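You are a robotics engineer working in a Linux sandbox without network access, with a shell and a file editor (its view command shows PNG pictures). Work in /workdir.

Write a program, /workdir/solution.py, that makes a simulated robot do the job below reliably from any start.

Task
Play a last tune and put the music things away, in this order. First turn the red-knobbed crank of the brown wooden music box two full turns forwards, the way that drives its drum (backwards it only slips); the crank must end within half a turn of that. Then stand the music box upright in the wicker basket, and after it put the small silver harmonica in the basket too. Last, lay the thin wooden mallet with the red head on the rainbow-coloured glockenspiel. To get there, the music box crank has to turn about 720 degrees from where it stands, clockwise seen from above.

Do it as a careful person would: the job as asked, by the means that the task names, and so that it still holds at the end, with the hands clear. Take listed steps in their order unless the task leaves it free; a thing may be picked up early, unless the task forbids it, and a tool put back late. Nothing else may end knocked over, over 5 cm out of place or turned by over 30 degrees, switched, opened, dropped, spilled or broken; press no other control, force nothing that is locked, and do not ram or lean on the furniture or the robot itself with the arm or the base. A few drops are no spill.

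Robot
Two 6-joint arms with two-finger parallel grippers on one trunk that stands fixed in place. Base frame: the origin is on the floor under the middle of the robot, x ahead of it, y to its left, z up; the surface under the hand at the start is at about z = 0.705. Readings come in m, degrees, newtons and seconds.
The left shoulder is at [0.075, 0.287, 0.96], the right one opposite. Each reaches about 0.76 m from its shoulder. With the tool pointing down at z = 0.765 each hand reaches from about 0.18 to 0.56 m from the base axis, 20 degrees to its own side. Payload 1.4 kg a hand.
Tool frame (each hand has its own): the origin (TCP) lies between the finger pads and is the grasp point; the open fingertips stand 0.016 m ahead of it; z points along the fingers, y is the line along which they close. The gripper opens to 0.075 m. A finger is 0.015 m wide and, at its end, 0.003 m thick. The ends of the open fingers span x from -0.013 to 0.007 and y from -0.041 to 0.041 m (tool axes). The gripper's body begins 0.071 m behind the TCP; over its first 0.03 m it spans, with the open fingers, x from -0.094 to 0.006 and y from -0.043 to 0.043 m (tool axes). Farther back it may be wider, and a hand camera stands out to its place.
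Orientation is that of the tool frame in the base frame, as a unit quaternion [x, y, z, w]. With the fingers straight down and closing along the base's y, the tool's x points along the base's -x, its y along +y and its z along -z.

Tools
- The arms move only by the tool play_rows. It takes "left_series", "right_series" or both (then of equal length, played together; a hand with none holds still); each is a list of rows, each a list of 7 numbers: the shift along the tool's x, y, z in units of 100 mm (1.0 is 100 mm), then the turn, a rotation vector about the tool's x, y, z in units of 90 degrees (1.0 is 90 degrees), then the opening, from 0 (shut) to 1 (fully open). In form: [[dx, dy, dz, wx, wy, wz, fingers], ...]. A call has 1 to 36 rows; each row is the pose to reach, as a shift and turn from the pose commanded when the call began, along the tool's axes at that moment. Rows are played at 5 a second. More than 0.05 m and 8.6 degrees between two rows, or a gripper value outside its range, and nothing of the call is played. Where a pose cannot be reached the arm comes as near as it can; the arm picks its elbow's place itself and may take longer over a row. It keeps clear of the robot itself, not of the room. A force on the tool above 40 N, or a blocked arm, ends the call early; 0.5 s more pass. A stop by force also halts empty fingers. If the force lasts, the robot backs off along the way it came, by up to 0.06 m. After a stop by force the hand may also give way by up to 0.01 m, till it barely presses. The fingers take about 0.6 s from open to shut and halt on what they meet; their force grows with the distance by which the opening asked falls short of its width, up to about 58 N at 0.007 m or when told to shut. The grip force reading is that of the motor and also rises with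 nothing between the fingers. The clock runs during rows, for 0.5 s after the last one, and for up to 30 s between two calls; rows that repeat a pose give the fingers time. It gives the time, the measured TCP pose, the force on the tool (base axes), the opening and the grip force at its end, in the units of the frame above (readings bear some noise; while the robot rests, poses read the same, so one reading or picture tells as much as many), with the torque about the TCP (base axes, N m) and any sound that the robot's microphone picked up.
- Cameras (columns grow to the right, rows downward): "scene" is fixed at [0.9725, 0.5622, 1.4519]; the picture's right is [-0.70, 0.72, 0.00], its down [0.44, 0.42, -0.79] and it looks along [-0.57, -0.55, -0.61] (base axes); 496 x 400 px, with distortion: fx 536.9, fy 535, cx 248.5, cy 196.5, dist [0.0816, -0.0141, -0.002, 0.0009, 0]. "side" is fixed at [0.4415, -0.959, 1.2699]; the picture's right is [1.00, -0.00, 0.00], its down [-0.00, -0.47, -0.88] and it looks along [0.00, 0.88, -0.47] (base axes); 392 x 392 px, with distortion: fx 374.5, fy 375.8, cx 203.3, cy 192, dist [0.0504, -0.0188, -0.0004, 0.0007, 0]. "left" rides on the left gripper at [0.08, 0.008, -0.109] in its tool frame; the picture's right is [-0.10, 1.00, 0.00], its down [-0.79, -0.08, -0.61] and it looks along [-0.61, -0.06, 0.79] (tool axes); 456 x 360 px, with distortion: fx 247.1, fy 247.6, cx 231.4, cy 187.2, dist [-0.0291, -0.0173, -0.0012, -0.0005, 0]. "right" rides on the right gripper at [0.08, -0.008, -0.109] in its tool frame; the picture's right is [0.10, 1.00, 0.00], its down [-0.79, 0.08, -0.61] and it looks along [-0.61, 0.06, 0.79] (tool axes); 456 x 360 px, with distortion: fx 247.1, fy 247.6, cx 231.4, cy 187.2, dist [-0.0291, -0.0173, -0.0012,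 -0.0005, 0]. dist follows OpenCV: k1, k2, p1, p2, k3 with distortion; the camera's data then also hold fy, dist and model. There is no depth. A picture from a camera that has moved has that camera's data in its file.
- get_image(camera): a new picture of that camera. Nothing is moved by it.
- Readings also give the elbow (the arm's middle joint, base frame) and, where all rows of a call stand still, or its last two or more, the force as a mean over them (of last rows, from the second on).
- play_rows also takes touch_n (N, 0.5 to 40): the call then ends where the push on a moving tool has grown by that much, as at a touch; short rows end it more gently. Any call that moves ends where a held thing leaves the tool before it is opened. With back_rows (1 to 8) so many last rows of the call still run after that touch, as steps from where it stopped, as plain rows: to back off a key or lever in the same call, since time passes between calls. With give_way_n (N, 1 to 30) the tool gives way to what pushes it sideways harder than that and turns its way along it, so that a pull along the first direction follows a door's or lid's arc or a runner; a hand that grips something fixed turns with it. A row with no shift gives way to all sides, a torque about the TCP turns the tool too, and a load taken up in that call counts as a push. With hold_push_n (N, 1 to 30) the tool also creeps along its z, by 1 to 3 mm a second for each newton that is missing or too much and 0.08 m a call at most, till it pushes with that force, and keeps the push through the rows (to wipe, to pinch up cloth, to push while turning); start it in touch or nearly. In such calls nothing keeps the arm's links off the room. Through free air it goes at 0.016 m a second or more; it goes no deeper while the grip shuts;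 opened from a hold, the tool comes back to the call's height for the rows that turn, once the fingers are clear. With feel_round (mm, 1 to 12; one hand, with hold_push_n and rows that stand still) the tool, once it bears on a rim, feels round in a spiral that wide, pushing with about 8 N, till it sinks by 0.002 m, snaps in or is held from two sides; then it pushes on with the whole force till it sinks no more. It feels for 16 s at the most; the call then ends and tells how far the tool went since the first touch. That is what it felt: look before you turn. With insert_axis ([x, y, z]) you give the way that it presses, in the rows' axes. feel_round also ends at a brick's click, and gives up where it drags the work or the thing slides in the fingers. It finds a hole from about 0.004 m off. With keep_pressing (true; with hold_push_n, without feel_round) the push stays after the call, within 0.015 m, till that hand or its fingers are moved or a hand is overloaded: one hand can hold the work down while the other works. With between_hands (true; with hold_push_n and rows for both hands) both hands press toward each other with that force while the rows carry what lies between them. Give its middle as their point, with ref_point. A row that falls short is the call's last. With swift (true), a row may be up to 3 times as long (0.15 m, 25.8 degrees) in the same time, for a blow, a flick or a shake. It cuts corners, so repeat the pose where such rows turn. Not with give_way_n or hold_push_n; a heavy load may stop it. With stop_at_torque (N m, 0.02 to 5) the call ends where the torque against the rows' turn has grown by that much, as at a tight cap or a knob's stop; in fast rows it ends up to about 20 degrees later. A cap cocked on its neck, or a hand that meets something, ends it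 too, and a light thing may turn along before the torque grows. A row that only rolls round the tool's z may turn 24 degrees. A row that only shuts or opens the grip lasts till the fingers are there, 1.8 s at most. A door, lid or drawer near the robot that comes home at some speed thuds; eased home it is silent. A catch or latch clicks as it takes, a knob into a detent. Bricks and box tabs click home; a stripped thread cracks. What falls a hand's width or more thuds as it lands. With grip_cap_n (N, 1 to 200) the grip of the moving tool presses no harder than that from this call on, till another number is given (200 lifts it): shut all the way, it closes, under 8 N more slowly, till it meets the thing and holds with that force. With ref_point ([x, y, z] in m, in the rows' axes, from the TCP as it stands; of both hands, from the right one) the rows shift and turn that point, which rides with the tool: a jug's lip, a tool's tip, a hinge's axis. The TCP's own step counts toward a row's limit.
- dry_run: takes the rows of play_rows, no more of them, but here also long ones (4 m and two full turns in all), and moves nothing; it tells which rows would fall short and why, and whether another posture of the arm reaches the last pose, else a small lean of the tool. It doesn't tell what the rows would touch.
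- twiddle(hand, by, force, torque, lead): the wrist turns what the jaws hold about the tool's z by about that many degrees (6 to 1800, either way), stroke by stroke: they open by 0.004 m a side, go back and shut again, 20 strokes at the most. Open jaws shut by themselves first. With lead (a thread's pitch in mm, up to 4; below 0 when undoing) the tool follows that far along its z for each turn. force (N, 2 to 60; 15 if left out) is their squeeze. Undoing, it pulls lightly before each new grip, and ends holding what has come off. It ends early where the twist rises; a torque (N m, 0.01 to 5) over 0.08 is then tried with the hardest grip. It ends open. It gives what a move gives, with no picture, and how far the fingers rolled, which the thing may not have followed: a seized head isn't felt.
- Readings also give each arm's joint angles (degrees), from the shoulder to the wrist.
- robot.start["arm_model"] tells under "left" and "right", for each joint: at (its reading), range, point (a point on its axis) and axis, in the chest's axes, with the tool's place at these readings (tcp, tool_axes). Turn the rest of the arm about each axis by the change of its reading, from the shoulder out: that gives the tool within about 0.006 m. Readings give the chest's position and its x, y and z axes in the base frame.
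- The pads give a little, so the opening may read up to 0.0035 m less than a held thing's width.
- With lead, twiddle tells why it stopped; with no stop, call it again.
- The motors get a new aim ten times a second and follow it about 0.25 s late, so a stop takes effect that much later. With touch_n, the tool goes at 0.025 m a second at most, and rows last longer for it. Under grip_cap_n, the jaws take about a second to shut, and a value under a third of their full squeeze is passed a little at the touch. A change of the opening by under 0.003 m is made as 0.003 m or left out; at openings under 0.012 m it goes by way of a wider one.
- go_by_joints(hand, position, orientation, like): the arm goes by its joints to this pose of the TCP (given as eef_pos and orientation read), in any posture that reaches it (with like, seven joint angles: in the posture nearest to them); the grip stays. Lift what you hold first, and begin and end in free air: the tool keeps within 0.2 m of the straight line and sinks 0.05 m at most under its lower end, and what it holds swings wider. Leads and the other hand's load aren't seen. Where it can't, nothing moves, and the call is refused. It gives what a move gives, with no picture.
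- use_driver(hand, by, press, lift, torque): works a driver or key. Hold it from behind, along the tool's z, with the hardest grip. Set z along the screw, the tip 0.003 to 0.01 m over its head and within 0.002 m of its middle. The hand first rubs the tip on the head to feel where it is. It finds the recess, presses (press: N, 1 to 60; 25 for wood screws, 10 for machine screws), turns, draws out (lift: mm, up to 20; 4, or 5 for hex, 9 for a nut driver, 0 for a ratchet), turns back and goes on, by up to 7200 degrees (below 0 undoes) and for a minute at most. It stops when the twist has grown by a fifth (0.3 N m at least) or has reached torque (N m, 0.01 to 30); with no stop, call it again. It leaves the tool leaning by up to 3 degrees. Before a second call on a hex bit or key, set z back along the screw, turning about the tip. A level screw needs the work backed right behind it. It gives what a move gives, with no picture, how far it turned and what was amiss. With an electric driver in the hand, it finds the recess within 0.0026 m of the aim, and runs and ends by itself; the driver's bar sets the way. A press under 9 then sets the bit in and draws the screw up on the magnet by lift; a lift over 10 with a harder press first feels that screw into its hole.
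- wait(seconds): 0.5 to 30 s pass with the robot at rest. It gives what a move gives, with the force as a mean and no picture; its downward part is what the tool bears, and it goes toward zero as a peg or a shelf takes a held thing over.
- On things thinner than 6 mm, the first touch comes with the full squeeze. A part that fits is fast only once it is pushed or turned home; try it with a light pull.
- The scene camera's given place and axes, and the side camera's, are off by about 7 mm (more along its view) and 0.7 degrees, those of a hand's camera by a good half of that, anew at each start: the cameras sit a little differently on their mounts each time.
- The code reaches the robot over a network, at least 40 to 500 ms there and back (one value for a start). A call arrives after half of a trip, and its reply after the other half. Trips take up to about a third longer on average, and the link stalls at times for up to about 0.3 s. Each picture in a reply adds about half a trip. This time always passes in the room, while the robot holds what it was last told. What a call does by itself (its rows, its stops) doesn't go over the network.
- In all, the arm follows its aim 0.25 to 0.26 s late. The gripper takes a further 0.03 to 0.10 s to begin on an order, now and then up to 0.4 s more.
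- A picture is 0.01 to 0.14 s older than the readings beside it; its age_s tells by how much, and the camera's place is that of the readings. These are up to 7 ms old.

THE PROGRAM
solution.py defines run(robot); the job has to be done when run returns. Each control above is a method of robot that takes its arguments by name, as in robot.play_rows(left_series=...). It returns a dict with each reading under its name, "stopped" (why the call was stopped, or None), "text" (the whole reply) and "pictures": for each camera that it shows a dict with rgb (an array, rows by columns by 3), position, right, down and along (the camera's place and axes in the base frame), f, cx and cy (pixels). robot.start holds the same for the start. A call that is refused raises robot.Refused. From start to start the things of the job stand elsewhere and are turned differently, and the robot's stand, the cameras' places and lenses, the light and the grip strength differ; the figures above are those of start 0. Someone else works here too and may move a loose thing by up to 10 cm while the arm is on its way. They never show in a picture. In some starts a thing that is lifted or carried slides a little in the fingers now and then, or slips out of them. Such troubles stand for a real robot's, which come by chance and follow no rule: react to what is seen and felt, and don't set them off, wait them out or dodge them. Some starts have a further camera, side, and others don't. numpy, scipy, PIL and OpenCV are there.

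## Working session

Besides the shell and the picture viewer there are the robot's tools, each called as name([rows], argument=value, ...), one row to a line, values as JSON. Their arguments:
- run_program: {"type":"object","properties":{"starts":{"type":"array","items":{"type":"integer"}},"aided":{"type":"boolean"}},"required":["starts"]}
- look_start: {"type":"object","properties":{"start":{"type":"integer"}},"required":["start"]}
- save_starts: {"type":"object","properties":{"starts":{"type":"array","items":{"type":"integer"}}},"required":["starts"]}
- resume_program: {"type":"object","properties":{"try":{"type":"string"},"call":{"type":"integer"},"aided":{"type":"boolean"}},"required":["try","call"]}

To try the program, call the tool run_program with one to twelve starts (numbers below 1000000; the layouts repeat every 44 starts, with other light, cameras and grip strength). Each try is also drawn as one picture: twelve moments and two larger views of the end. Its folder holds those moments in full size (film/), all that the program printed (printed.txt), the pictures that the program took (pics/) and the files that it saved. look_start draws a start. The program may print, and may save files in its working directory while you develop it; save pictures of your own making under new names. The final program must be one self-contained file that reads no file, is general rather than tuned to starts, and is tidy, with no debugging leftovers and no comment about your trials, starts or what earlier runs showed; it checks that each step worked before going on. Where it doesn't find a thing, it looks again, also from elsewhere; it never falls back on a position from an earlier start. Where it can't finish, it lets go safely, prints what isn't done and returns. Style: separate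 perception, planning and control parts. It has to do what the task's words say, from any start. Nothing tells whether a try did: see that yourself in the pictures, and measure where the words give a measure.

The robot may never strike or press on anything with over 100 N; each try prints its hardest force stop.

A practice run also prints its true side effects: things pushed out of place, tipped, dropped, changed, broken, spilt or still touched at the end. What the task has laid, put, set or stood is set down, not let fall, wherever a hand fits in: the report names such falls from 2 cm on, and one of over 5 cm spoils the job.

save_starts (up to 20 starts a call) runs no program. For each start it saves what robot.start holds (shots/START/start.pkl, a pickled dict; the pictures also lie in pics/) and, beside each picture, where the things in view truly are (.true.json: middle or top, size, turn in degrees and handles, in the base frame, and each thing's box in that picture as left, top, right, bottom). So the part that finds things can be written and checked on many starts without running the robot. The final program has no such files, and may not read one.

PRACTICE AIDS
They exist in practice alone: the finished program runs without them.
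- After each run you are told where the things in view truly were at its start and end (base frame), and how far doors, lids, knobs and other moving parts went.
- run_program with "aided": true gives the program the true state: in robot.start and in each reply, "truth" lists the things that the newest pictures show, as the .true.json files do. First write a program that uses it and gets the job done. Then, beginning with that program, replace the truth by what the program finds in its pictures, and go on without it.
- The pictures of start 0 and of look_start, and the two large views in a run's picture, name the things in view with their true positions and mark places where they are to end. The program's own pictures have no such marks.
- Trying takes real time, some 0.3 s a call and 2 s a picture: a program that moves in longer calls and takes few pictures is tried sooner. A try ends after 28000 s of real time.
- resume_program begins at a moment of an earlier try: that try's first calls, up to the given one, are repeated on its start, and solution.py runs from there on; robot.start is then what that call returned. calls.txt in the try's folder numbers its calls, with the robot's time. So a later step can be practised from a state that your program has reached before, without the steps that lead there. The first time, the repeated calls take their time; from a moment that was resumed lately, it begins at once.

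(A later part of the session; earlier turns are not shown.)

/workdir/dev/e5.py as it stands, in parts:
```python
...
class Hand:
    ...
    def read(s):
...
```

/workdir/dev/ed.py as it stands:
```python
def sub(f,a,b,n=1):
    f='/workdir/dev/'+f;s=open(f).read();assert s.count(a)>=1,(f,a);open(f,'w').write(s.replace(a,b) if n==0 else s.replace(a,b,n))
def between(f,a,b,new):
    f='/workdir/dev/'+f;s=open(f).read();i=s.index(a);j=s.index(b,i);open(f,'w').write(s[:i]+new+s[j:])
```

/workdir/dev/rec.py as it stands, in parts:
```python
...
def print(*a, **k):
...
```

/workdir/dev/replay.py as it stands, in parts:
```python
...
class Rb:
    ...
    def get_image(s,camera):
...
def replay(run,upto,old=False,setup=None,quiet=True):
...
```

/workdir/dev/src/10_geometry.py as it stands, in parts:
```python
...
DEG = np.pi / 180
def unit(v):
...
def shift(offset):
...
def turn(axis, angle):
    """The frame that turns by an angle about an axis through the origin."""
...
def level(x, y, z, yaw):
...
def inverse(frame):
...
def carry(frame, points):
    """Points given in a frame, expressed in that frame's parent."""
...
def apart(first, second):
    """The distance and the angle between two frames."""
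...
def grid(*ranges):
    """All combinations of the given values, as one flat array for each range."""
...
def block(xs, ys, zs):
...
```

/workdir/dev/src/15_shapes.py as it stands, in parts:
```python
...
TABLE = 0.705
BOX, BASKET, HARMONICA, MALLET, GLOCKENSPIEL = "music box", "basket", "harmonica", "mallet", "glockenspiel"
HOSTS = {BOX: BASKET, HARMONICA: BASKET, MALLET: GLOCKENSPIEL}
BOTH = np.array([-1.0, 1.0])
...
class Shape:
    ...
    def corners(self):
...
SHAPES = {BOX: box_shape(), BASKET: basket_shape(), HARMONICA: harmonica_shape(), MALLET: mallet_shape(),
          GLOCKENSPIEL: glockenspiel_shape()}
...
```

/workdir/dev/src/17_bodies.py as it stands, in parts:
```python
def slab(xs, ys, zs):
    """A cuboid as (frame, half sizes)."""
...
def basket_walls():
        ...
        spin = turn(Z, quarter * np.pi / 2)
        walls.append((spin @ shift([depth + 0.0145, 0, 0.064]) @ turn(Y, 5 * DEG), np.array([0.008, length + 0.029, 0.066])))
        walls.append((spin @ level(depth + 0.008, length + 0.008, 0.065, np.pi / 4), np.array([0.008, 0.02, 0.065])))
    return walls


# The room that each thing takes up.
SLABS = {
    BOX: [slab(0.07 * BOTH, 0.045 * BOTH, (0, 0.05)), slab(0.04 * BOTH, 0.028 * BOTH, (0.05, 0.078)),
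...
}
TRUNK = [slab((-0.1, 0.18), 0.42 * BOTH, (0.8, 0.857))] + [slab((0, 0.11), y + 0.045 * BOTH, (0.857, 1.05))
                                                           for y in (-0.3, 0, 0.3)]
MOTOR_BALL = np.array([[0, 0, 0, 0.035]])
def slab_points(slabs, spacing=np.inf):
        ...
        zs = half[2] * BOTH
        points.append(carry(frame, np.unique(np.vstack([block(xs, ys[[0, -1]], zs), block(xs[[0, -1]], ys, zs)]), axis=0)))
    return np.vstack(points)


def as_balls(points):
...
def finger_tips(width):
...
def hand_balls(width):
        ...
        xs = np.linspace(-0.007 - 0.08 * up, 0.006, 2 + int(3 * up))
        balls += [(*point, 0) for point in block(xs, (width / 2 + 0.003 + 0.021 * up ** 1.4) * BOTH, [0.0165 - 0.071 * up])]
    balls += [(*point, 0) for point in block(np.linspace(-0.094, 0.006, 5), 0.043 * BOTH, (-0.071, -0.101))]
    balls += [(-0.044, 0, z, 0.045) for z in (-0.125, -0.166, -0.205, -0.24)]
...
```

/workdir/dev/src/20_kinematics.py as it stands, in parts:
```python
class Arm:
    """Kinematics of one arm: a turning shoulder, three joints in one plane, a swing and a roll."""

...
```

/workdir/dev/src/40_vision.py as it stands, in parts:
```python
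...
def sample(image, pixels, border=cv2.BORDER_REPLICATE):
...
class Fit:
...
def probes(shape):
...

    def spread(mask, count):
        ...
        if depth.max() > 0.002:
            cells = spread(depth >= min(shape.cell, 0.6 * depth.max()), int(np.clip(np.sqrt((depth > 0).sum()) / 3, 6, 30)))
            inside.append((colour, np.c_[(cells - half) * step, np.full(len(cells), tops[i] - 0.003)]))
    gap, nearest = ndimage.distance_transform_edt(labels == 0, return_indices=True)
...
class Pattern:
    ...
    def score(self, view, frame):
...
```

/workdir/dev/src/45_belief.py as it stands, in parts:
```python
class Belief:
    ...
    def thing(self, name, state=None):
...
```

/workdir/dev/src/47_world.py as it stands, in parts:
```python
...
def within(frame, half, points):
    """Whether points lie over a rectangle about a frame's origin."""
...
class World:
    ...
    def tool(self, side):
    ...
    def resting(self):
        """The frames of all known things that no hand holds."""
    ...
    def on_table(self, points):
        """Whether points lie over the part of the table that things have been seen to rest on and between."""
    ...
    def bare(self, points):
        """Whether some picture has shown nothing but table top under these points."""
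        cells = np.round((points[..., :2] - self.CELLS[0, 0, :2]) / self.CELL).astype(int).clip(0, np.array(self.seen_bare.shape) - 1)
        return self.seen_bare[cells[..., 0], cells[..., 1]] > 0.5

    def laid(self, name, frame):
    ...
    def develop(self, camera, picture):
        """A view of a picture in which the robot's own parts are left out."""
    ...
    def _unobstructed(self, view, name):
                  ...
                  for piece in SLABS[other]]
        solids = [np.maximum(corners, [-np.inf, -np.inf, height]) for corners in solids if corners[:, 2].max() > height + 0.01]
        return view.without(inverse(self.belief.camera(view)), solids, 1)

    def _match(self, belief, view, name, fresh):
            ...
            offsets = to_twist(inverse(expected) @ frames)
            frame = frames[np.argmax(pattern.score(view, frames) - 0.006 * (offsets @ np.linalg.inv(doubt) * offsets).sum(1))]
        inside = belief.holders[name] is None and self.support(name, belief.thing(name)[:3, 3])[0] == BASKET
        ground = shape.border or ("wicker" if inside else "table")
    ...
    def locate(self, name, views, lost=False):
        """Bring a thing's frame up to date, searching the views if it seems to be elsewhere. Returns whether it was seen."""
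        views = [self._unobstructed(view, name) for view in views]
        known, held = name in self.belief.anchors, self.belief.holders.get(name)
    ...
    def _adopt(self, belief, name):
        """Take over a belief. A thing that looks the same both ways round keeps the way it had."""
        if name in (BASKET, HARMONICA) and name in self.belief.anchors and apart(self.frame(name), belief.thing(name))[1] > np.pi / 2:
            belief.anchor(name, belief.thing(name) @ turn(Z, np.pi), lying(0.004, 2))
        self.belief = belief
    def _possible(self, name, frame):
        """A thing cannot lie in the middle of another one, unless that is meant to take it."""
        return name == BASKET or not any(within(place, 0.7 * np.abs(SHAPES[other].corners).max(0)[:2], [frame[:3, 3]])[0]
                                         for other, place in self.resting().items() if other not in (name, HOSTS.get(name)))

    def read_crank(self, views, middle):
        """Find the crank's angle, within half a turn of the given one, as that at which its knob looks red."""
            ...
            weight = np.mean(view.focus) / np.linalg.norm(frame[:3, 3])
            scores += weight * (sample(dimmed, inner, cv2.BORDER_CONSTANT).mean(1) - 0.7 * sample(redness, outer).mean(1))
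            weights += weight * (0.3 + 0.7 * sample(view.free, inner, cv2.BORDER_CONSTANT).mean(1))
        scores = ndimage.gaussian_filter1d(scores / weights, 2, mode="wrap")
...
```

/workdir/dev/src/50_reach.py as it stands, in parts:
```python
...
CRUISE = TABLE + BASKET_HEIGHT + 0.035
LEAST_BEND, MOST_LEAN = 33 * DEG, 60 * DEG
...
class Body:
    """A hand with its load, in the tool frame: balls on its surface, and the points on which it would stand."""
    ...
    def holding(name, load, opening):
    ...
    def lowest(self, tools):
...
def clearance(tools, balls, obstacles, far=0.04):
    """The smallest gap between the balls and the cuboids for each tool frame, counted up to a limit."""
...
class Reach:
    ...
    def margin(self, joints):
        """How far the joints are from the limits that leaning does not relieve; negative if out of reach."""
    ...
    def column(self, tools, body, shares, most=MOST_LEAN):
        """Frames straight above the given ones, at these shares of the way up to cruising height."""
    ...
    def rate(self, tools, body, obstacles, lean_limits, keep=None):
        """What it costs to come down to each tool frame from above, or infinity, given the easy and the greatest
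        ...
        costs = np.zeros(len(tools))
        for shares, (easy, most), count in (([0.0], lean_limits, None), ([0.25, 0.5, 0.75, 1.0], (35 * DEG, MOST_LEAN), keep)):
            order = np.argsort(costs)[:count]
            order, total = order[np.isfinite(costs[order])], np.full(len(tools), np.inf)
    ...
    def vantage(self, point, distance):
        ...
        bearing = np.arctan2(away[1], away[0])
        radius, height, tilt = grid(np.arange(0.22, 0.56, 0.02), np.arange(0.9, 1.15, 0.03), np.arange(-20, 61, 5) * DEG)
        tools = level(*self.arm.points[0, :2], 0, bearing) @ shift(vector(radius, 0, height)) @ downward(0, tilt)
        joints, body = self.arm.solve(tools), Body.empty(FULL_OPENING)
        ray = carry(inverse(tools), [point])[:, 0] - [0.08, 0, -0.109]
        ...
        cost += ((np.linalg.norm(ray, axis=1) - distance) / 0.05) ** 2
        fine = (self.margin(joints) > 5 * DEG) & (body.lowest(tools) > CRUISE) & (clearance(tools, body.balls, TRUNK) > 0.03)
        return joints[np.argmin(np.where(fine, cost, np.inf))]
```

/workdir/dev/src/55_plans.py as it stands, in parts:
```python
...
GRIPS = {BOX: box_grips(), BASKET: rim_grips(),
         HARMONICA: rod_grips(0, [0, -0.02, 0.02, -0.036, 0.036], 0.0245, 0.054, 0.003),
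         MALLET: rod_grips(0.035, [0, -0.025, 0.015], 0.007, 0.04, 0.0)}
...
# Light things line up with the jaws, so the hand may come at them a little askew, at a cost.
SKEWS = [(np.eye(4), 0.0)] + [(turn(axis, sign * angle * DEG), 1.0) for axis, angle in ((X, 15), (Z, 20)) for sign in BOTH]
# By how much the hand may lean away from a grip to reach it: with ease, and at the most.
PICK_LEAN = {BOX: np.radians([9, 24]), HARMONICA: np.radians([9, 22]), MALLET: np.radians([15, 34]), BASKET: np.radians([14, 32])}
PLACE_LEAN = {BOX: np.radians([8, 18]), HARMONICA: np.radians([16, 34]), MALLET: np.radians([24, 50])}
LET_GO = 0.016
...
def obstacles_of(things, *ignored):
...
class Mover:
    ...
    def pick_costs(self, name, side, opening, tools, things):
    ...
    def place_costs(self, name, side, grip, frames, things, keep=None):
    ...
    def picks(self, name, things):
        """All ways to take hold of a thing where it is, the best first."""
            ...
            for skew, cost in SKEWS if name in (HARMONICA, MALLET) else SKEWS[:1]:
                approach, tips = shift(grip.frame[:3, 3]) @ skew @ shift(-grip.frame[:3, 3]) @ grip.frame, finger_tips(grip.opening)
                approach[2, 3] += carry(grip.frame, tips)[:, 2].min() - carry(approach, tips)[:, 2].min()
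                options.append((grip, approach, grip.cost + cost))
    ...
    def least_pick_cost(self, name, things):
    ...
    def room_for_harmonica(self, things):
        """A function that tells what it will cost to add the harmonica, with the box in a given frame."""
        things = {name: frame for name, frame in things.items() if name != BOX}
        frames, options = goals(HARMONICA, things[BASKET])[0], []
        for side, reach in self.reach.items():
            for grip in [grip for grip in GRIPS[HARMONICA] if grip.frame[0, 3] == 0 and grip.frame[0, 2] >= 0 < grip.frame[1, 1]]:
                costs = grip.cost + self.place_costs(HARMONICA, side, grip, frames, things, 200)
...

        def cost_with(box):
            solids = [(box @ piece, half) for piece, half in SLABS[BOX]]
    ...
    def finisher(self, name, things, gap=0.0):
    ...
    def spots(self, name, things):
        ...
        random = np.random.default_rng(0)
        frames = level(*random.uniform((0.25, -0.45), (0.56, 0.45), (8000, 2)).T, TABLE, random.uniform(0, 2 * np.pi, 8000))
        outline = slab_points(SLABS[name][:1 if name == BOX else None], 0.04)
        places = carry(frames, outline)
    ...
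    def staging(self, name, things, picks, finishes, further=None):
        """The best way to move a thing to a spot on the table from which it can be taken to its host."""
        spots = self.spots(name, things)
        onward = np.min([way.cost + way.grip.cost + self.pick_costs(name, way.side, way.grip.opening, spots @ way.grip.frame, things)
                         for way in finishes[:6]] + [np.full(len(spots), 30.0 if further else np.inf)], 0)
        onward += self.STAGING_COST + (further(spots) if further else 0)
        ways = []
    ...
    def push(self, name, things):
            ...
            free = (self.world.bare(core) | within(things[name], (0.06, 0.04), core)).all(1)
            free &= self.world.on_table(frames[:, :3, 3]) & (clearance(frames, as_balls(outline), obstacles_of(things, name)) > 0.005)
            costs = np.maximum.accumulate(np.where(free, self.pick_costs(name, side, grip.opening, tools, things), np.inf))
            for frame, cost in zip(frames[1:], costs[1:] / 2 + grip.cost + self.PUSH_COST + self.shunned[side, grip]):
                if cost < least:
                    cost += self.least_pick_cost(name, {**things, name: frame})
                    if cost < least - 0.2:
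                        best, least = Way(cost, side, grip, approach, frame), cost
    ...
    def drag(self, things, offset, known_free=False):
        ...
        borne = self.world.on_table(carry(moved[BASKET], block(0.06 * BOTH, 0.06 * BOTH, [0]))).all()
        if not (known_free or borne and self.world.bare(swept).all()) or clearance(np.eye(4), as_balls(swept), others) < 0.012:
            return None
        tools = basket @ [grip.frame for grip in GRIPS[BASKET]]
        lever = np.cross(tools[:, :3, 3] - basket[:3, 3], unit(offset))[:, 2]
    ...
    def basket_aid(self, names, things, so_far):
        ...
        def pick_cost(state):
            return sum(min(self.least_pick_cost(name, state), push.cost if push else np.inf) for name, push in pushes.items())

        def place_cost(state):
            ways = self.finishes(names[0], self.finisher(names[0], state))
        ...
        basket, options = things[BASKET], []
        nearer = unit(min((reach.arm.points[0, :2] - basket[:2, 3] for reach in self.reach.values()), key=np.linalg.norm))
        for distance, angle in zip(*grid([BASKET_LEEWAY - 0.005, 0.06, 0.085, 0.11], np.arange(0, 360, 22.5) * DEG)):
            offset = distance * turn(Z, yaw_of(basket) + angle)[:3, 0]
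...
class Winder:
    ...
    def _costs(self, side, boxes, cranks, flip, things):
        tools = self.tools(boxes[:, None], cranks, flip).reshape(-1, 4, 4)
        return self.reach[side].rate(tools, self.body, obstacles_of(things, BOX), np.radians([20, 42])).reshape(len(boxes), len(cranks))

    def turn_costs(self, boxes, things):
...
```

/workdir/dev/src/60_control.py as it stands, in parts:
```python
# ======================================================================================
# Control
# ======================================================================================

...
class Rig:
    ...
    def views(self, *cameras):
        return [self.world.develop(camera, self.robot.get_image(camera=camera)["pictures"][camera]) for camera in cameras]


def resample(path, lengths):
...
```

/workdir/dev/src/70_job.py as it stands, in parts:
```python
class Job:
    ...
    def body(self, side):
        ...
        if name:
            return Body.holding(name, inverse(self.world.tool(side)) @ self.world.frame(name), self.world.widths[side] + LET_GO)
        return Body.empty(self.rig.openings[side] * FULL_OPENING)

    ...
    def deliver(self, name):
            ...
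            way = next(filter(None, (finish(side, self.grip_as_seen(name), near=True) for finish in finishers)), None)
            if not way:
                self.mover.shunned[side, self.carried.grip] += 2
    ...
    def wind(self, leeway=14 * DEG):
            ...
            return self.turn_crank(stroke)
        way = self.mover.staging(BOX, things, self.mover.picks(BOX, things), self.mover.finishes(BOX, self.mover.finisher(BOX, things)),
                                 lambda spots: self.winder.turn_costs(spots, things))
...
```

```bash
cd /workdir/dev; cp -r src src_bak6; python - <<'E'
from ed import *
B='src/17_bodies.py';V='src/40_vision.py';W='src/47_world.py';R='src/50_reach.py';P='src/55_plans.py';C='src/60_control.py';J='src/70_job.py'
bar='# '+'='*86+'\n'
def banner(f,text):
    f='/workdir/dev/'+f;s=open(f).read()
    if not s.startswith('# ==='): open(f,'w').write(bar+''.join('# '+l+'\n' for l in text.split('\n'))+bar+'\n'+s)
banner(B,'The room that the things and the robot take up')
banner('src/20_kinematics.py','Kinematics')
banner(V,'Perception: colours, outlines and search in one picture')
banner('src/45_belief.py','Perception: what all pictures and readings tell together')
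banner(J,'Control: the job, step by step')
sub(C,'# Control\n','# Control: moves and pictures\n')
sub(B,'''        walls.append((spin @ shift([depth + 0.0145, 0, 0.064]) @ turn(Y, 5 * DEG), np.array([0.008, length + 0.029, 0.066])))
        walls.append((spin @ level(depth + 0.008, length + 0.008, 0.065, np.pi / 4), np.array([0.008, 0.02, 0.065])))
''','''        wall = spin @ shift([depth + 0.0145, 0, 0.064]) @ turn(Y, 5 * DEG)
        corner = spin @ level(depth + 0.008, length + 0.008, 0.065, np.pi / 4)
        walls += [(wall, np.array([0.008, length + 0.029, 0.066])), (corner, np.array([0.008, 0.02, 0.065]))]
''')
sub(B,'# The room that each thing takes up.\n','')
sub(B,'''        points.append(carry(frame, np.unique(np.vstack([block(xs, ys[[0, -1]], zs), block(xs[[0, -1]], ys, zs)]), axis=0)))
''','''        edges = np.vstack([block(xs, ys[[0, -1]], zs), block(xs[[0, -1]], ys, zs)])
        points.append(carry(frame, np.unique(edges, axis=0)))
''')
sub(B,'''        balls += [(*point, 0) for point in block(xs, (width / 2 + 0.003 + 0.021 * up ** 1.4) * BOTH, [0.0165 - 0.071 * up])]
''','''        ys = (width / 2 + 0.003 + 0.021 * up ** 1.4) * BOTH
        balls += [(*point, 0) for point in block(xs, ys, [0.0165 - 0.071 * up])]
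''')
sub(B,'''TRUNK = [slab((-0.1, 0.18), 0.42 * BOTH, (0.8, 0.857))] + [slab((0, 0.11), y + 0.045 * BOTH, (0.857, 1.05))
                                                           for y in (-0.3, 0, 0.3)]''','''TRUNK = [slab((-0.1, 0.18), 0.42 * BOTH, (0.8, 0.857)),
         *(slab((0, 0.11), y + 0.045 * BOTH, (0.857, 1.05)) for y in (-0.3, 0, 0.3))]''')
sub(V,'''            cells = spread(depth >= min(shape.cell, 0.6 * depth.max()), int(np.clip(np.sqrt((depth > 0).sum()) / 3, 6, 30)))
''','''            count = int(np.clip(np.sqrt((depth > 0).sum()) / 3, 6, 30))
            cells = spread(depth >= min(shape.cell, 0.6 * depth.max()), count)
''')
sub(W,'''        cells = np.round((points[..., :2] - self.CELLS[0, 0, :2]) / self.CELL).astype(int).clip(0, np.array(self.seen_bare.shape) - 1)
''','''        cells = np.round((points[..., :2] - self.CELLS[0, 0, :2]) / self.CELL).astype(int)
        cells = cells.clip(0, np.array(self.seen_bare.shape) - 1)
''')
sub(W,'''        solids = [np.maximum(corners, [-np.inf, -np.inf, height]) for corners in solids if corners[:, 2].max() > height + 0.01]
''','''        solids = [np.maximum(corners, [-np.inf, -np.inf, height]) for corners in solids
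                  if corners[:, 2].max() > height + 0.01]
''')
sub(W,'''            frame = frames[np.argmax(pattern.score(view, frames) - 0.006 * (offsets @ np.linalg.inv(doubt) * offsets).sum(1))]
''','''            surprises = (offsets @ np.linalg.inv(doubt) * offsets).sum(1)
            frame = frames[np.argmax(pattern.score(view, frames) - 0.006 * surprises)]
''')
sub(W,'''searching the views if it seems to be elsewhere. Returns whether it was seen."""''','''searching the views if it seems to be elsewhere.
        Returns whether it was seen."""''')
sub(W,'''        if name in (BASKET, HARMONICA) and name in self.belief.anchors and apart(self.frame(name), belief.thing(name))[1] > np.pi / 2:
''','''        two_way = name in (BASKET, HARMONICA) and name in self.belief.anchors
        if two_way and apart(self.frame(name), belief.thing(name))[1] > np.pi / 2:
''')
between(W,'        return name == BASKET or not any(','    def read_crank','''        others = [(place, 0.7 * np.abs(SHAPES[other].corners).max(0)[:2]) for other, place in self.resting().items()
                  if other not in (name, HOSTS.get(name))]
        return name == BASKET or not any(within(place, half, [frame[:3, 3]])[0] for place, half in others)

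''')
sub(W,'''            scores += weight * (sample(dimmed, inner, cv2.BORDER_CONSTANT).mean(1) - 0.7 * sample(redness, outer).mean(1))
''','''            scores += weight * sample(dimmed, inner, cv2.BORDER_CONSTANT).mean(1)
            scores -= weight * 0.7 * sample(redness, outer).mean(1)
''')
sub(R,'''        for shares, (easy, most), count in (([0.0], lean_limits, None), ([0.25, 0.5, 0.75, 1.0], (35 * DEG, MOST_LEAN), keep)):
''','''        bottom, way_down = ([0.0], lean_limits, None), ([0.25, 0.5, 0.75, 1.0], (35 * DEG, MOST_LEAN), keep)
        for shares, (easy, most), count in (bottom, way_down):
''')
sub(R,'''        radius, height, tilt = grid(np.arange(0.22, 0.56, 0.02), np.arange(0.9, 1.15, 0.03), np.arange(-20, 61, 5) * DEG)
''','''        radius, height, tilt = grid(np.arange(0.22, 0.56, 0.02), np.arange(0.9, 1.15, 0.03),
                                    np.arange(-20, 61, 5) * DEG)
''')
sub(R,'''        fine = (self.margin(joints) > 5 * DEG) & (body.lowest(tools) > CRUISE) & (clearance(tools, body.balls, TRUNK) > 0.03)
''','''        fine = (self.margin(joints) > 5 * DEG) & (body.lowest(tools) > CRUISE)
        fine &= clearance(tools, body.balls, TRUNK) > 0.03
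''')
between(P,'SKEWS = [','PLACE_LEAN','''SKEWS = [(np.eye(4), 0.0),
         *((turn(axis, sign * angle * DEG), 1.0) for axis, angle in ((X, 15), (Z, 20)) for sign in BOTH)]
# By how much the hand may lean away from a grip to reach it: with ease, and at the most.
PICK_LEAN = {BOX: np.radians([9, 24]), HARMONICA: np.radians([9, 22]), MALLET: np.radians([15, 34]),
             BASKET: np.radians([14, 32])}
''')
sub(P,'''                approach, tips = shift(grip.frame[:3, 3]) @ skew @ shift(-grip.frame[:3, 3]) @ grip.frame, finger_tips(grip.opening)
''','''                approach = shift(grip.frame[:3, 3]) @ skew @ shift(-grip.frame[:3, 3]) @ grip.frame
                tips = finger_tips(grip.opening)
''')
between(P,'        for side, reach in self.reach.items():\n            for grip in [grip for grip in GRIPS[HARMONICA]','        def cost_with','''        plain = [grip for grip in GRIPS[HARMONICA]
                 if grip.frame[0, 3] == 0 and grip.frame[0, 2] >= 0 and grip.frame[1, 1] > 0]
        for side, grip in itertools.product(self.reach, plain):
            costs = grip.cost + self.place_costs(HARMONICA, side, grip, frames, things, 200)
            body = Body.holding(HARMONICA, inverse(grip.frame), grip.width + LET_GO)
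            fine = np.flatnonzero(costs < 6)[:50]
            if len(fine):
                tools = self.reach[side].column(frames[fine] @ grip.frame, body, np.array([0, 0.3]))[0]
                options.append((costs[fine], tools, body))

''')
sub(P,'''        """A function that tells what it will cost to add the harmonica, with the box in a given frame."""''','''        """A function that tells what it will cost to add the harmonica with the box in a given frame,
        and the least that this can be."""''')
sub(P,'''        frames = level(*random.uniform((0.25, -0.45), (0.56, 0.45), (8000, 2)).T, TABLE, random.uniform(0, 2 * np.pi, 8000))
''','''        x, y = random.uniform((0.25, -0.45), (0.56, 0.45), (8000, 2)).T
        frames = level(x, y, TABLE, random.uniform(0, 2 * np.pi, len(x)))
''')
between(P,'        onward = np.min([way.cost','        onward += self','''        onward = np.full(len(spots), 30.0 if further else np.inf)
        for way in finishes[:6]:
            again = self.pick_costs(name, way.side, way.grip.opening, spots @ way.grip.frame, things)
            onward = np.minimum(onward, way.cost + way.grip.cost + again)
''')
sub(P,'''        """The best way to move a thing to a spot on the table from which it can be taken to its host."""''','''        """The best way to move a thing to a spot on the table from which it can be taken to its host.
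        `further` gives the costs of other work that is to be done there."""''')
between(P,'            free &= self.world.on_table(frames','                if cost < least:','''            free &= self.world.on_table(frames[:, :3, 3])
            free &= clearance(frames, as_balls(outline), obstacles_of(things, name)) > 0.005
            costs = np.where(free, self.pick_costs(name, side, grip.opening, tools, things), np.inf)
            costs = np.maximum.accumulate(costs) / 2 + grip.cost + self.PUSH_COST + self.shunned[side, grip]
            for frame, cost in zip(frames[1:], costs[1:]):
''')
between(P,'        if not (known_free or borne','        tools = basket @','''        free = known_free or borne and self.world.bare(swept).all()
        if not free or clearance(np.eye(4), as_balls(swept), others) < 0.012:
            return None
''')
sub(P,'''            return sum(min(self.least_pick_cost(name, state), push.cost if push else np.inf) for name, push in pushes.items())
''','''            return sum(min(self.least_pick_cost(name, state), push.cost if push else np.inf)
                       for name, push in pushes.items())
''')
sub(P,'''        nearer = unit(min((reach.arm.points[0, :2] - basket[:2, 3] for reach in self.reach.values()), key=np.linalg.norm))
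''','''        to_shoulders = [reach.arm.points[0, :2] - basket[:2, 3] for reach in self.reach.values()]
        nearer = unit(min(to_shoulders, key=np.linalg.norm))
''')
sub(P,'''        return self.reach[side].rate(tools, self.body, obstacles_of(things, BOX), np.radians([20, 42])).reshape(len(boxes), len(cranks))
''','''        costs = self.reach[side].rate(tools, self.body, obstacles_of(things, BOX), np.radians([20, 42]))
        return costs.reshape(len(boxes), len(cranks))
''')
sub(C,'''        return [self.world.develop(camera, self.robot.get_image(camera=camera)["pictures"][camera]) for camera in cameras]
''','''        return [self.world.develop(camera, self.robot.get_image(camera=camera)["pictures"][camera])
                for camera in cameras]
''')
sub(J,'''            return Body.holding(name, inverse(self.world.tool(side)) @ self.world.frame(name), self.world.widths[side] + LET_GO)
''','''            load = inverse(self.world.tool(side)) @ self.world.frame(name)
            return Body.holding(name, load, self.world.widths[side] + LET_GO)
''')
between(J,'        way = self.mover.staging(BOX','        if not way:','''        finishes = self.mover.finishes(BOX, self.mover.finisher(BOX, things))
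        way = self.mover.staging(BOX, things, self.mover.picks(BOX, things), finishes,
                                 lambda spots: self.winder.turn_costs(spots, things))
''')
E
awk 'length>120{print FILENAME":"FNR": "$0}' src/*.py; bash build.sh; cat > same.py <<'E'
# replay logged runs through the current code and compare the commands
from replay import *
for run in sys.argv[2:][int(sys.argv[1])::2]:
    D=[]
    def setup(g,J,rb):
        p=rb.play_rows
        def q(**a):
            o=p(**a);b=rb.all[rb.i-1][1];k=[k for k in a if 'series' in k][0]
            D.append(np.abs(np.array(a[k])-np.array(b[k])).max() if k in b and len(a[k])==len(b[k]) else 9);return o
        rb.play_rows=q
    replay(run,10**6,False,setup);print(run,len(D),'max diff %.2g'%max(D),'first >1e-3 at',next((i for i,d in enumerate(D) if d>1e-3),None))
E
bash par.sh same.py 020_start147 020_start90
```

```text
2068 ../solution.py
020_start147 65 max diff 5.6e-09 first >1e-3 at None
020_start90 87 max diff 1.5e-09 first >1e-3 at None
```

```bash
cd /workdir; ls; wc -l dev/src/*
```

```text
__pycache__
dev
pics
runs
shots
solution.py
start0
v
    12 dev/src/00_head.py
    99 dev/src/10_geometry.py
   110 dev/src/15_shapes.py
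    63 dev/src/17_bodies.py
    65 dev/src/20_kinematics.py
   274 dev/src/40_vision.py
    93 dev/src/45_belief.py
   249 dev/src/47_world.py
   162 dev/src/50_reach.py
   341 dev/src/55_plans.py
   115 dev/src/60_control.py
   406 dev/src/70_job.py
  1989 total
```

```bash
cd /workdir; cat dev/src/70_job.py
```

```text
# ======================================================================================
# Control: the job, step by step
# ======================================================================================

class Job:
    """Does the steps in their order, looks whether each has worked, and tries again where it has not."""
    WINDING = -720 * DEG
    SLOW, LADEN = 0.01, 0.025

    def __init__(self, robot):
        self.world = World(robot.start)
        self.rig = Rig(robot, self.world)
        self.reach = {side: Reach(self.world, side) for side in self.world.arms}
        self.mover, self.winder = Mover(self.world, self.reach), Winder(self.reach)
        self.fixed = [camera for camera in self.world.cameras if camera not in self.reach]
        self.first_views = [self.world.develop(*item) for item in robot.start["pictures"].items()]
        self.out, self.side = set(self.reach), "right"
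        self.carried, self.crank_goal, self.fallen = None, None, set()
        self.slid_from = []

    def steps(self):
        """Each step in words, its method, how often that may be called, and whether it only tidies up."""
        return [("turning the crank twice", self.wind, 18, False),
                ("standing the music box in the basket", lambda: self.put(BOX), 18, False),
                ("putting the harmonica in the basket", lambda: self.put(HARMONICA), 14, False),
                ("sliding the basket back to its place", self.return_basket, 6, True),
                ("laying the mallet on the glockenspiel", lambda: self.put(MALLET), 14, False),
                ("taking the hands away", self.withdraw, 5, True)]

    def do(self):
        for name in (BASKET, GLOCKENSPIEL, BOX, HARMONICA, MALLET):
            self.world.locate(name, self.first_views)
        stuck = None
        for words, step, tries, tidying in self.steps():
            try:
                if stuck and not tidying:
                    raise Unfinished(f"it has to wait for {stuck}")
                self.persist(step, tries)
            except Unfinished as reason:
                print(f"Not done: {words} ({reason}).")
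                stuck = stuck or not tidying and words

    def persist(self, step, tries):
        """Repeat a step until it reports that its aim is met."""
        trouble = "it did not work out"
        for _ in range(tries):
            try:
                self.recover()
                if step():
                    return
            except Setback as setback:
                trouble = str(setback)
                print(f"Trying again: {trouble}.")
        raise Unfinished(trouble)

    # Looking

    def look_round(self, *needed):
        """Bring all things up to date. Those that are needed are sought with the hands' cameras if they don't show."""
        views = self.rig.views(*self.fixed, *sorted(self.out))
        missing = [name for name in SHAPES if not self.world.locate(name, views) and name in needed]
        for name in missing:
            self.seek(name)
        return views

    def seek(self, name):
        places = [self.world.frame(name)[:3, 3]] if name in self.world.belief.anchors else []
        places += [vector(x, y, TABLE) for y in (0.35, 0.05, -0.05, -0.35) for x in (0.33, 0.6)]
        for place in places:
            views = self.look_at("left" if place[1] > 0 else "right", place, 0.35)
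            if self.world.locate(name, views + self.rig.views(*self.fixed), lost=True):
                return
        raise Unfinished(f"the {name} was not found")

    def look_closer(self, *names):
        """Look at things and the table around them with the nearer hand's camera."""
        for name in names:
            place = self.world.frame(name)[:3, 3]
            self.world.locate(name, self.look_at("left" if place[1] > 0 else "right", place, 0.3))

    def look_at(self, side, place, distance):
        self.travel(side, self.reach[side].vantage(place, distance), Body.empty(FULL_OPENING))
        return self.rig.views(side)

    def confirm(self, name, views, leeway, must_show=False):
        """Refine a thing's frame, and make sure that it is still about where it was."""
        before = self.world.frame(name)
        seen = self.world.locate(name, views)
        if not seen and not any(view.camera in self.fixed for view in views):
            seen = self.world.locate(name, views + self.rig.views(*self.fixed))
        distance, angle = apart(before, self.world.frame(name))
        if distance > leeway or angle > 8 * leeway:
            raise Setback(f"the {name} is not where it was")
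        if must_show and not seen:
            self.seek(name)
            raise Setback(f"the {name} did not show")

    def read_crank(self, views, middle):
        for _ in range(2):
            if self.world.read_crank(views, middle):
                return
            views = self.look_at(self.side, self.world.frame(BOX)[:3, 3], 0.3) + self.rig.views(*self.fixed)
            if not self.world.locate(BOX, views, lost=True):
                self.seek(BOX)
        raise Setback("the knob did not show")

    # Moving

    def body(self, side):
        name = self.world.held_by(side)
        if name:
            load = inverse(self.world.tool(side)) @ self.world.frame(name)
            return Body.holding(name, load, self.world.widths[side] + LET_GO)
        return Body.empty(self.rig.openings[side] * FULL_OPENING)

    def rise(self, side):
        body, tool = self.body(side), self.world.tool(side)
        if body.lowest(tool) < CRUISE - 0.02:
            path = self.reach[side].column(tool, body, np.linspace(0, 1, 9)[1:])[0]
            self.rig.follow(side, self.world.arms[side].solve(path), 0.02)

    def park(self, side):
        self.rise(side)
        self.rig.aim_fingers(side, FULL_OPENING)
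        self.rig.follow(side, self.reach[side].transit(self.reach[side].parked(), self.body(side)))
        self.out.discard(side)

    def travel(self, side, joints, body):
        """Bring one hand to a posture at cruising height, with the other one out of its way."""
        for other in self.out - {side}:
            self.park(other)
        self.out.add(side)
        self.side = side
        self.rise(side)
        self.rig.follow(side, self.reach[side].transit(joints, body), 0.04 if body.load is None else self.LADEN)

    def descend(self, side, tool, body, height, stride, unload=False):
        """Move over a tool frame, then straight down to this height above it."""
        reach = self.reach[side]
        now = self.world.tool(side)[2, 3] - reach.stance(tool, body.feet)[0][2, 3]
        path = reach.along(shift(np.outer(np.linspace(max(now, height), height, 9), Z)) @ tool, body)
        self.rig.follow(side, path, stride, unload)
        if body.load is None and self.rig.lag(side, path[-1]) > 0.021:
            raise Obstructed(f"the {side} hand was held up on its way down")

    def check_hold(self, side):
        name = self.world.held_by(side)
        if name and self.world.widths[side] < 0.6 * self.carried.grip.width - 0.002:
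            self.world.leave(name, dropped=True)
            self.fallen.add(name)
            raise Setback(f"the {name} left the fingers")

    def recover(self):
        """Get back to where any step can begin: the hands high, and holding only what they are known to hold."""
        for side in sorted(self.out):
            self.check_hold(side)
            if not self.world.held_by(side) and self.rig.openings[side] == 0:
                self.rig.fingers(side, self.world.widths[side] + LET_GO)
            self.rise(side)

    def free_hands(self):
        for side in self.reach:
            if self.world.held_by(side):
                self.set_aside(self.world.held_by(side))

    def withdraw(self):
        self.free_hands()
        for side in sorted(self.out):
            self.park(side)
        return True

    # Taking and setting down

    def close_in(self, name, way):
        """Bring the open fingers around a thing, checking by eye at each stage."""
        side, body = way.side, Body.empty(way.grip.opening)
        self.rig.aim_fingers(side, way.grip.opening)
        self.travel(side, self.reach[side].above(self.world.frame(name) @ way.approach, body), body)
        self.confirm(name, self.rig.views(side), 0.025, must_show=True)
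        for height, stride in ((0.035, 0.02), (0, self.SLOW)):
            try:
                self.descend(side, self.world.frame(name) @ way.approach, body, height, stride)
            except Obstructed:
                self.mover.shunned[side, way.grip] += 2
                raise
            self.confirm(name, self.rig.views(side), 0.012)
        self.rig.settle(side, self.reach[side].along(self.world.frame(name) @ way.approach, body))

    def pick(self, name, way):
        self.close_in(name, way)
        width = self.rig.fingers(way.side, 0)
        if not way.grip.width - 0.0065 < width < way.grip.width + 0.005:
            self.rig.fingers(way.side, way.grip.opening)
            self.world.leave(name, dropped=True)
            raise Setback(f"the fingers did not shut on the {name} as they should")
        self.world.take(name, way.side, way.grip.frame)
        self.carried = way
        self.rise(way.side)
        self.check_hold(way.side)
        self.world.locate(name, self.rig.views(way.side))

    def grip_as_seen(self, name):
        frame = inverse(self.world.frame(name)) @ self.world.tool(self.carried.side)
        return Grip(frame, self.carried.grip.width, self.carried.grip.opening)

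    def carry_over(self, name, goal):
        side = self.carried.side
        body = self.body(side)
        self.travel(side, self.reach[side].above(goal @ self.grip_as_seen(name).frame, body), body)
        self.check_hold(side)

    def set_down(self, name, goal, host=None):
        """Lower a held thing until it stands, and let go. A goal on a host follows the host."""
        side = self.carried.side
        on_host = inverse(self.world.frame(host)) @ goal if host else None
        for height, stride in ((0.03, 0.015), (-0.005, 0.006)):
            goal = self.world.frame(host) @ on_host if host else goal
            self.descend(side, goal @ self.grip_as_seen(name).frame, self.body(side), height, stride, height < 0)
            self.check_hold(side)
            if host and height > 0:
                self.confirm(host, self.rig.views(side, *self.fixed), 0.02)
        self.rig.fingers(side, self.world.widths[side] + LET_GO)
        self.world.leave(name)
        self.fallen.discard(name)
        self.rise(side)

    def set_aside(self, name, spot=None):
        """Stand a held thing on the table: at the given spot while that is free, else at the easiest one."""
        side = self.carried.side
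        if spot is not None:
            self.carry_over(name, spot)
        self.look_round()
        things = {**self.world.resting(), name: self.world.frame(name)}
        spots = np.vstack([self.mover.spots(name, things)] + ([] if spot is None else [spot[None]]))
        costs = self.mover.place_costs(name, side, self.grip_as_seen(name), spots, things)
        if not np.isfinite(costs).any():
            raise Unfinished(f"there is no room to set the {name} down")
        if spot is None or not np.isfinite(costs[-1]):
            spot = spots[costs.argmin()]
            self.carry_over(name, spot)
        self.set_down(name, spot)

    def deliver(self, name):
        """Take a held thing to its host and set it down there, or aside if the host has no place within reach."""
        side, host = self.carried.side, HOSTS[name]
        goal = self.carried.goal
        for _ in range(3):
            self.carry_over(name, goal)
            before = self.world.frame(host)
            self.look_round()
            finishers = (self.mover.finisher(name, self.world.resting(), gap) for gap in (0, 0.012))
            way = next(filter(None, (finish(side, self.grip_as_seen(name), near=True) for finish in finishers)), None)
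            if not way:
                self.mover.shunned[side, self.carried.grip] += 2
                self.mover.shunned[name] += 2
                break
            goal = self.carried.goal = way.goal
            if apart(before, self.world.frame(host))[0] < 0.02:
                self.carry_over(name, goal)
                return self.set_down(name, goal, host)
        return self.set_aside(name)

    def slide_along(self, side, tool, offset, opening):
        """Move the hand from a tool frame by an offset, against the friction of what it takes along."""
        path = self.reach[side].along(shift(np.outer(np.linspace(0, 1, 9)[1:], offset)) @ tool, Body.empty(opening))
        self.rig.follow(side, path, 0.006)
        self.rig.settle(side, path[-1], 5, 0.006)

    def push(self, name, way):
        """Push a thing along the table with the open fingers, and back away from it."""
        offset, side = (way.goal - self.world.frame(name))[:3, 3], way.side
        self.close_in(name, way)
        goal = shift(offset) @ self.world.frame(name)
        try:
            self.slide_along(side, self.world.frame(name) @ way.grip.frame, offset, way.grip.opening)
        finally:
            self.world.slide({name: self.world.laid(name, self.world.tool(side) @ inverse(way.grip.frame))})
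        self.rig.follow(side, [self.reach[side].along(goal @ way.approach, self.body(side))], self.SLOW)
        self.rise(side)

    def slide_basket(self, way):
        """Draw the basket along by its rim."""
        offset, side = (way.goal - self.world.frame(BASKET))[:3, 3], way.side
        self.close_in(BASKET, way)
        if self.rig.fingers(side, 0, force=12) < 0.004:
            raise Setback("the fingers missed the basket's rim")
        self.slid_from.append(self.world.frame(BASKET))
        start = self.world.tool(side)
        try:
            self.slide_along(side, self.world.frame(BASKET) @ way.approach, offset, way.grip.width)
            self.rig.follow(side, [self.world.joints(side)], self.SLOW)
        finally:
            slid = (self.world.tool(side) - start)[:3, 3] * [1, 1, 0]
            self.world.slide(with_basket_moved(self.world.resting(), slid))
        self.rig.fingers(side, way.grip.opening)
        self.rise(side)

    def basket_offset(self):
        """How far the basket stands from where it was before the hands slid it."""
        return (self.world.frame(BASKET) - self.slid_from[0])[:3, 3] * [1, 1, 0] if self.slid_from else np.zeros(3)

    # The steps. Each does one piece of work and returns whether its aim is met.

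    def wind(self, leeway=14 * DEG):
        if self.world.held_by(self.side):
            return self.set_aside(BOX, self.carried.goal)
        if self.crank_goal is None:
            self.read_crank(self.look_round(BOX, BASKET), 0.0)
            self.crank_goal = self.world.crank + self.WINDING
        if abs(self.world.crank - self.crank_goal) < leeway:
            return True
        things = self.world.resting()
        stroke = self.winder.stroke(things, self.world.crank, self.crank_goal, self.side)
        if stroke and np.isfinite(self.winder.turn_costs(things[BOX][None], things)[0]):
            return self.turn_crank(stroke)
        finishes = self.mover.finishes(BOX, self.mover.finisher(BOX, things))
        way = self.mover.staging(BOX, things, self.mover.picks(BOX, things), finishes,
                                 lambda spots: self.winder.turn_costs(spots, things))
        if not way:
            raise Setback("the crank is out of reach")
        return self.pick(BOX, way)

    def turn_crank(self, stroke):
        side, body, reach = stroke.side, self.winder.body, self.reach[stroke.side]

        def tools(cranks):
            return self.winder.tools(self.world.frame(BOX), cranks, stroke.flip)

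        self.rig.aim_fingers(side, self.winder.OPENING)
        self.travel(side, reach.above(tools(self.world.crank), body), body)
        views = self.rig.views(side)
        self.confirm(BOX, views, 0.025, must_show=True)
        if not self.world.read_crank(views, self.world.crank) or abs(self.world.crank - stroke.cranks[0]) > 12 * DEG:
            self.read_crank(views, self.world.crank)
            raise Setback("the knob is not where it was")
        self.descend(side, tools(self.world.crank), body, 0, self.SLOW)
        self.confirm(BOX, self.rig.views(side), 0.012)
        first, last = self.world.crank, stroke.cranks[-1]
        cranks = np.r_[np.linspace(first, last, len(stroke.cranks)), last + np.sign(first - last) * 8 * DEG]
        try:
            self.rig.follow(side, reach.along(tools(cranks), body), 0.024)
        finally:
            self.world.crank = (first + last) / 2
            self.world.belief.loosen(BOX, lying(0.003, 3))
        self.rise(side)
        views = self.rig.views(side)
        self.confirm(BOX, views, np.inf)
        self.read_crank(views, self.world.crank)

    def put(self, name):
        host = HOSTS[name]
        if self.world.held_by(self.side):
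            if self.carried.goal[2, 3] > TABLE + BASKET_FLOOR / 2:
                return self.deliver(name)
            return self.set_aside(name, self.carried.goal)
        try:
            views = self.look_round(host, name)
        except Unfinished as reason:
            if not self.world.on_host(name):
                raise
            print(f"The {name} went to its place, but that could not be confirmed ({reason}).")
            return True
        if self.world.on_host(name):
            return name not in self.fallen or self.put_anew(name, views)
        if name == BOX:
            self.read_crank(views, self.world.crank)
            if not self.wind(24 * DEG):
                return False
        things = self.world.resting()
        if host == BASKET and len(self.slid_from) < 3:
            names = [thing for thing in (BOX, HARMONICA)[name != BOX:] if thing in things]
            way = self.mover.basket_aid(names, things, self.basket_offset())
            if way:
                return self.slide_basket(way)
        way = self.mover.push(name, things)
        if way:
            return self.push(name, way)
        way = self.mover.transfer(name, things)
        if not way:
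            self.look_closer(name, host)
            raise Setback(f"no hand can take the {name} to the {host}")
        return self.pick(name, way)

    def put_anew(self, name, views):
        """Take up a thing that has fallen into its place, if that is easy, so as to set it down properly."""
        self.fallen.remove(name)
        if name == BOX:
            self.world.read_crank(views, self.world.crank)
        way = self.mover.transfer(name, self.world.resting())
        return self.pick(name, way) if way and way.cost < 7 else True

    def return_basket(self):
        if self.slid_from:
            self.free_hands()
            self.look_round(BASKET)
        if np.linalg.norm(self.basket_offset()) <= BASKET_LEEWAY:
            return True
        for share in (1.0, 0.75):
            way = self.mover.drag(self.world.resting(), -share * self.basket_offset(), known_free=True)
            if way:
                return self.slide_basket(way)
        raise Setback("no hand can slide the basket")


def run(robot):
    Job(robot).do()
```

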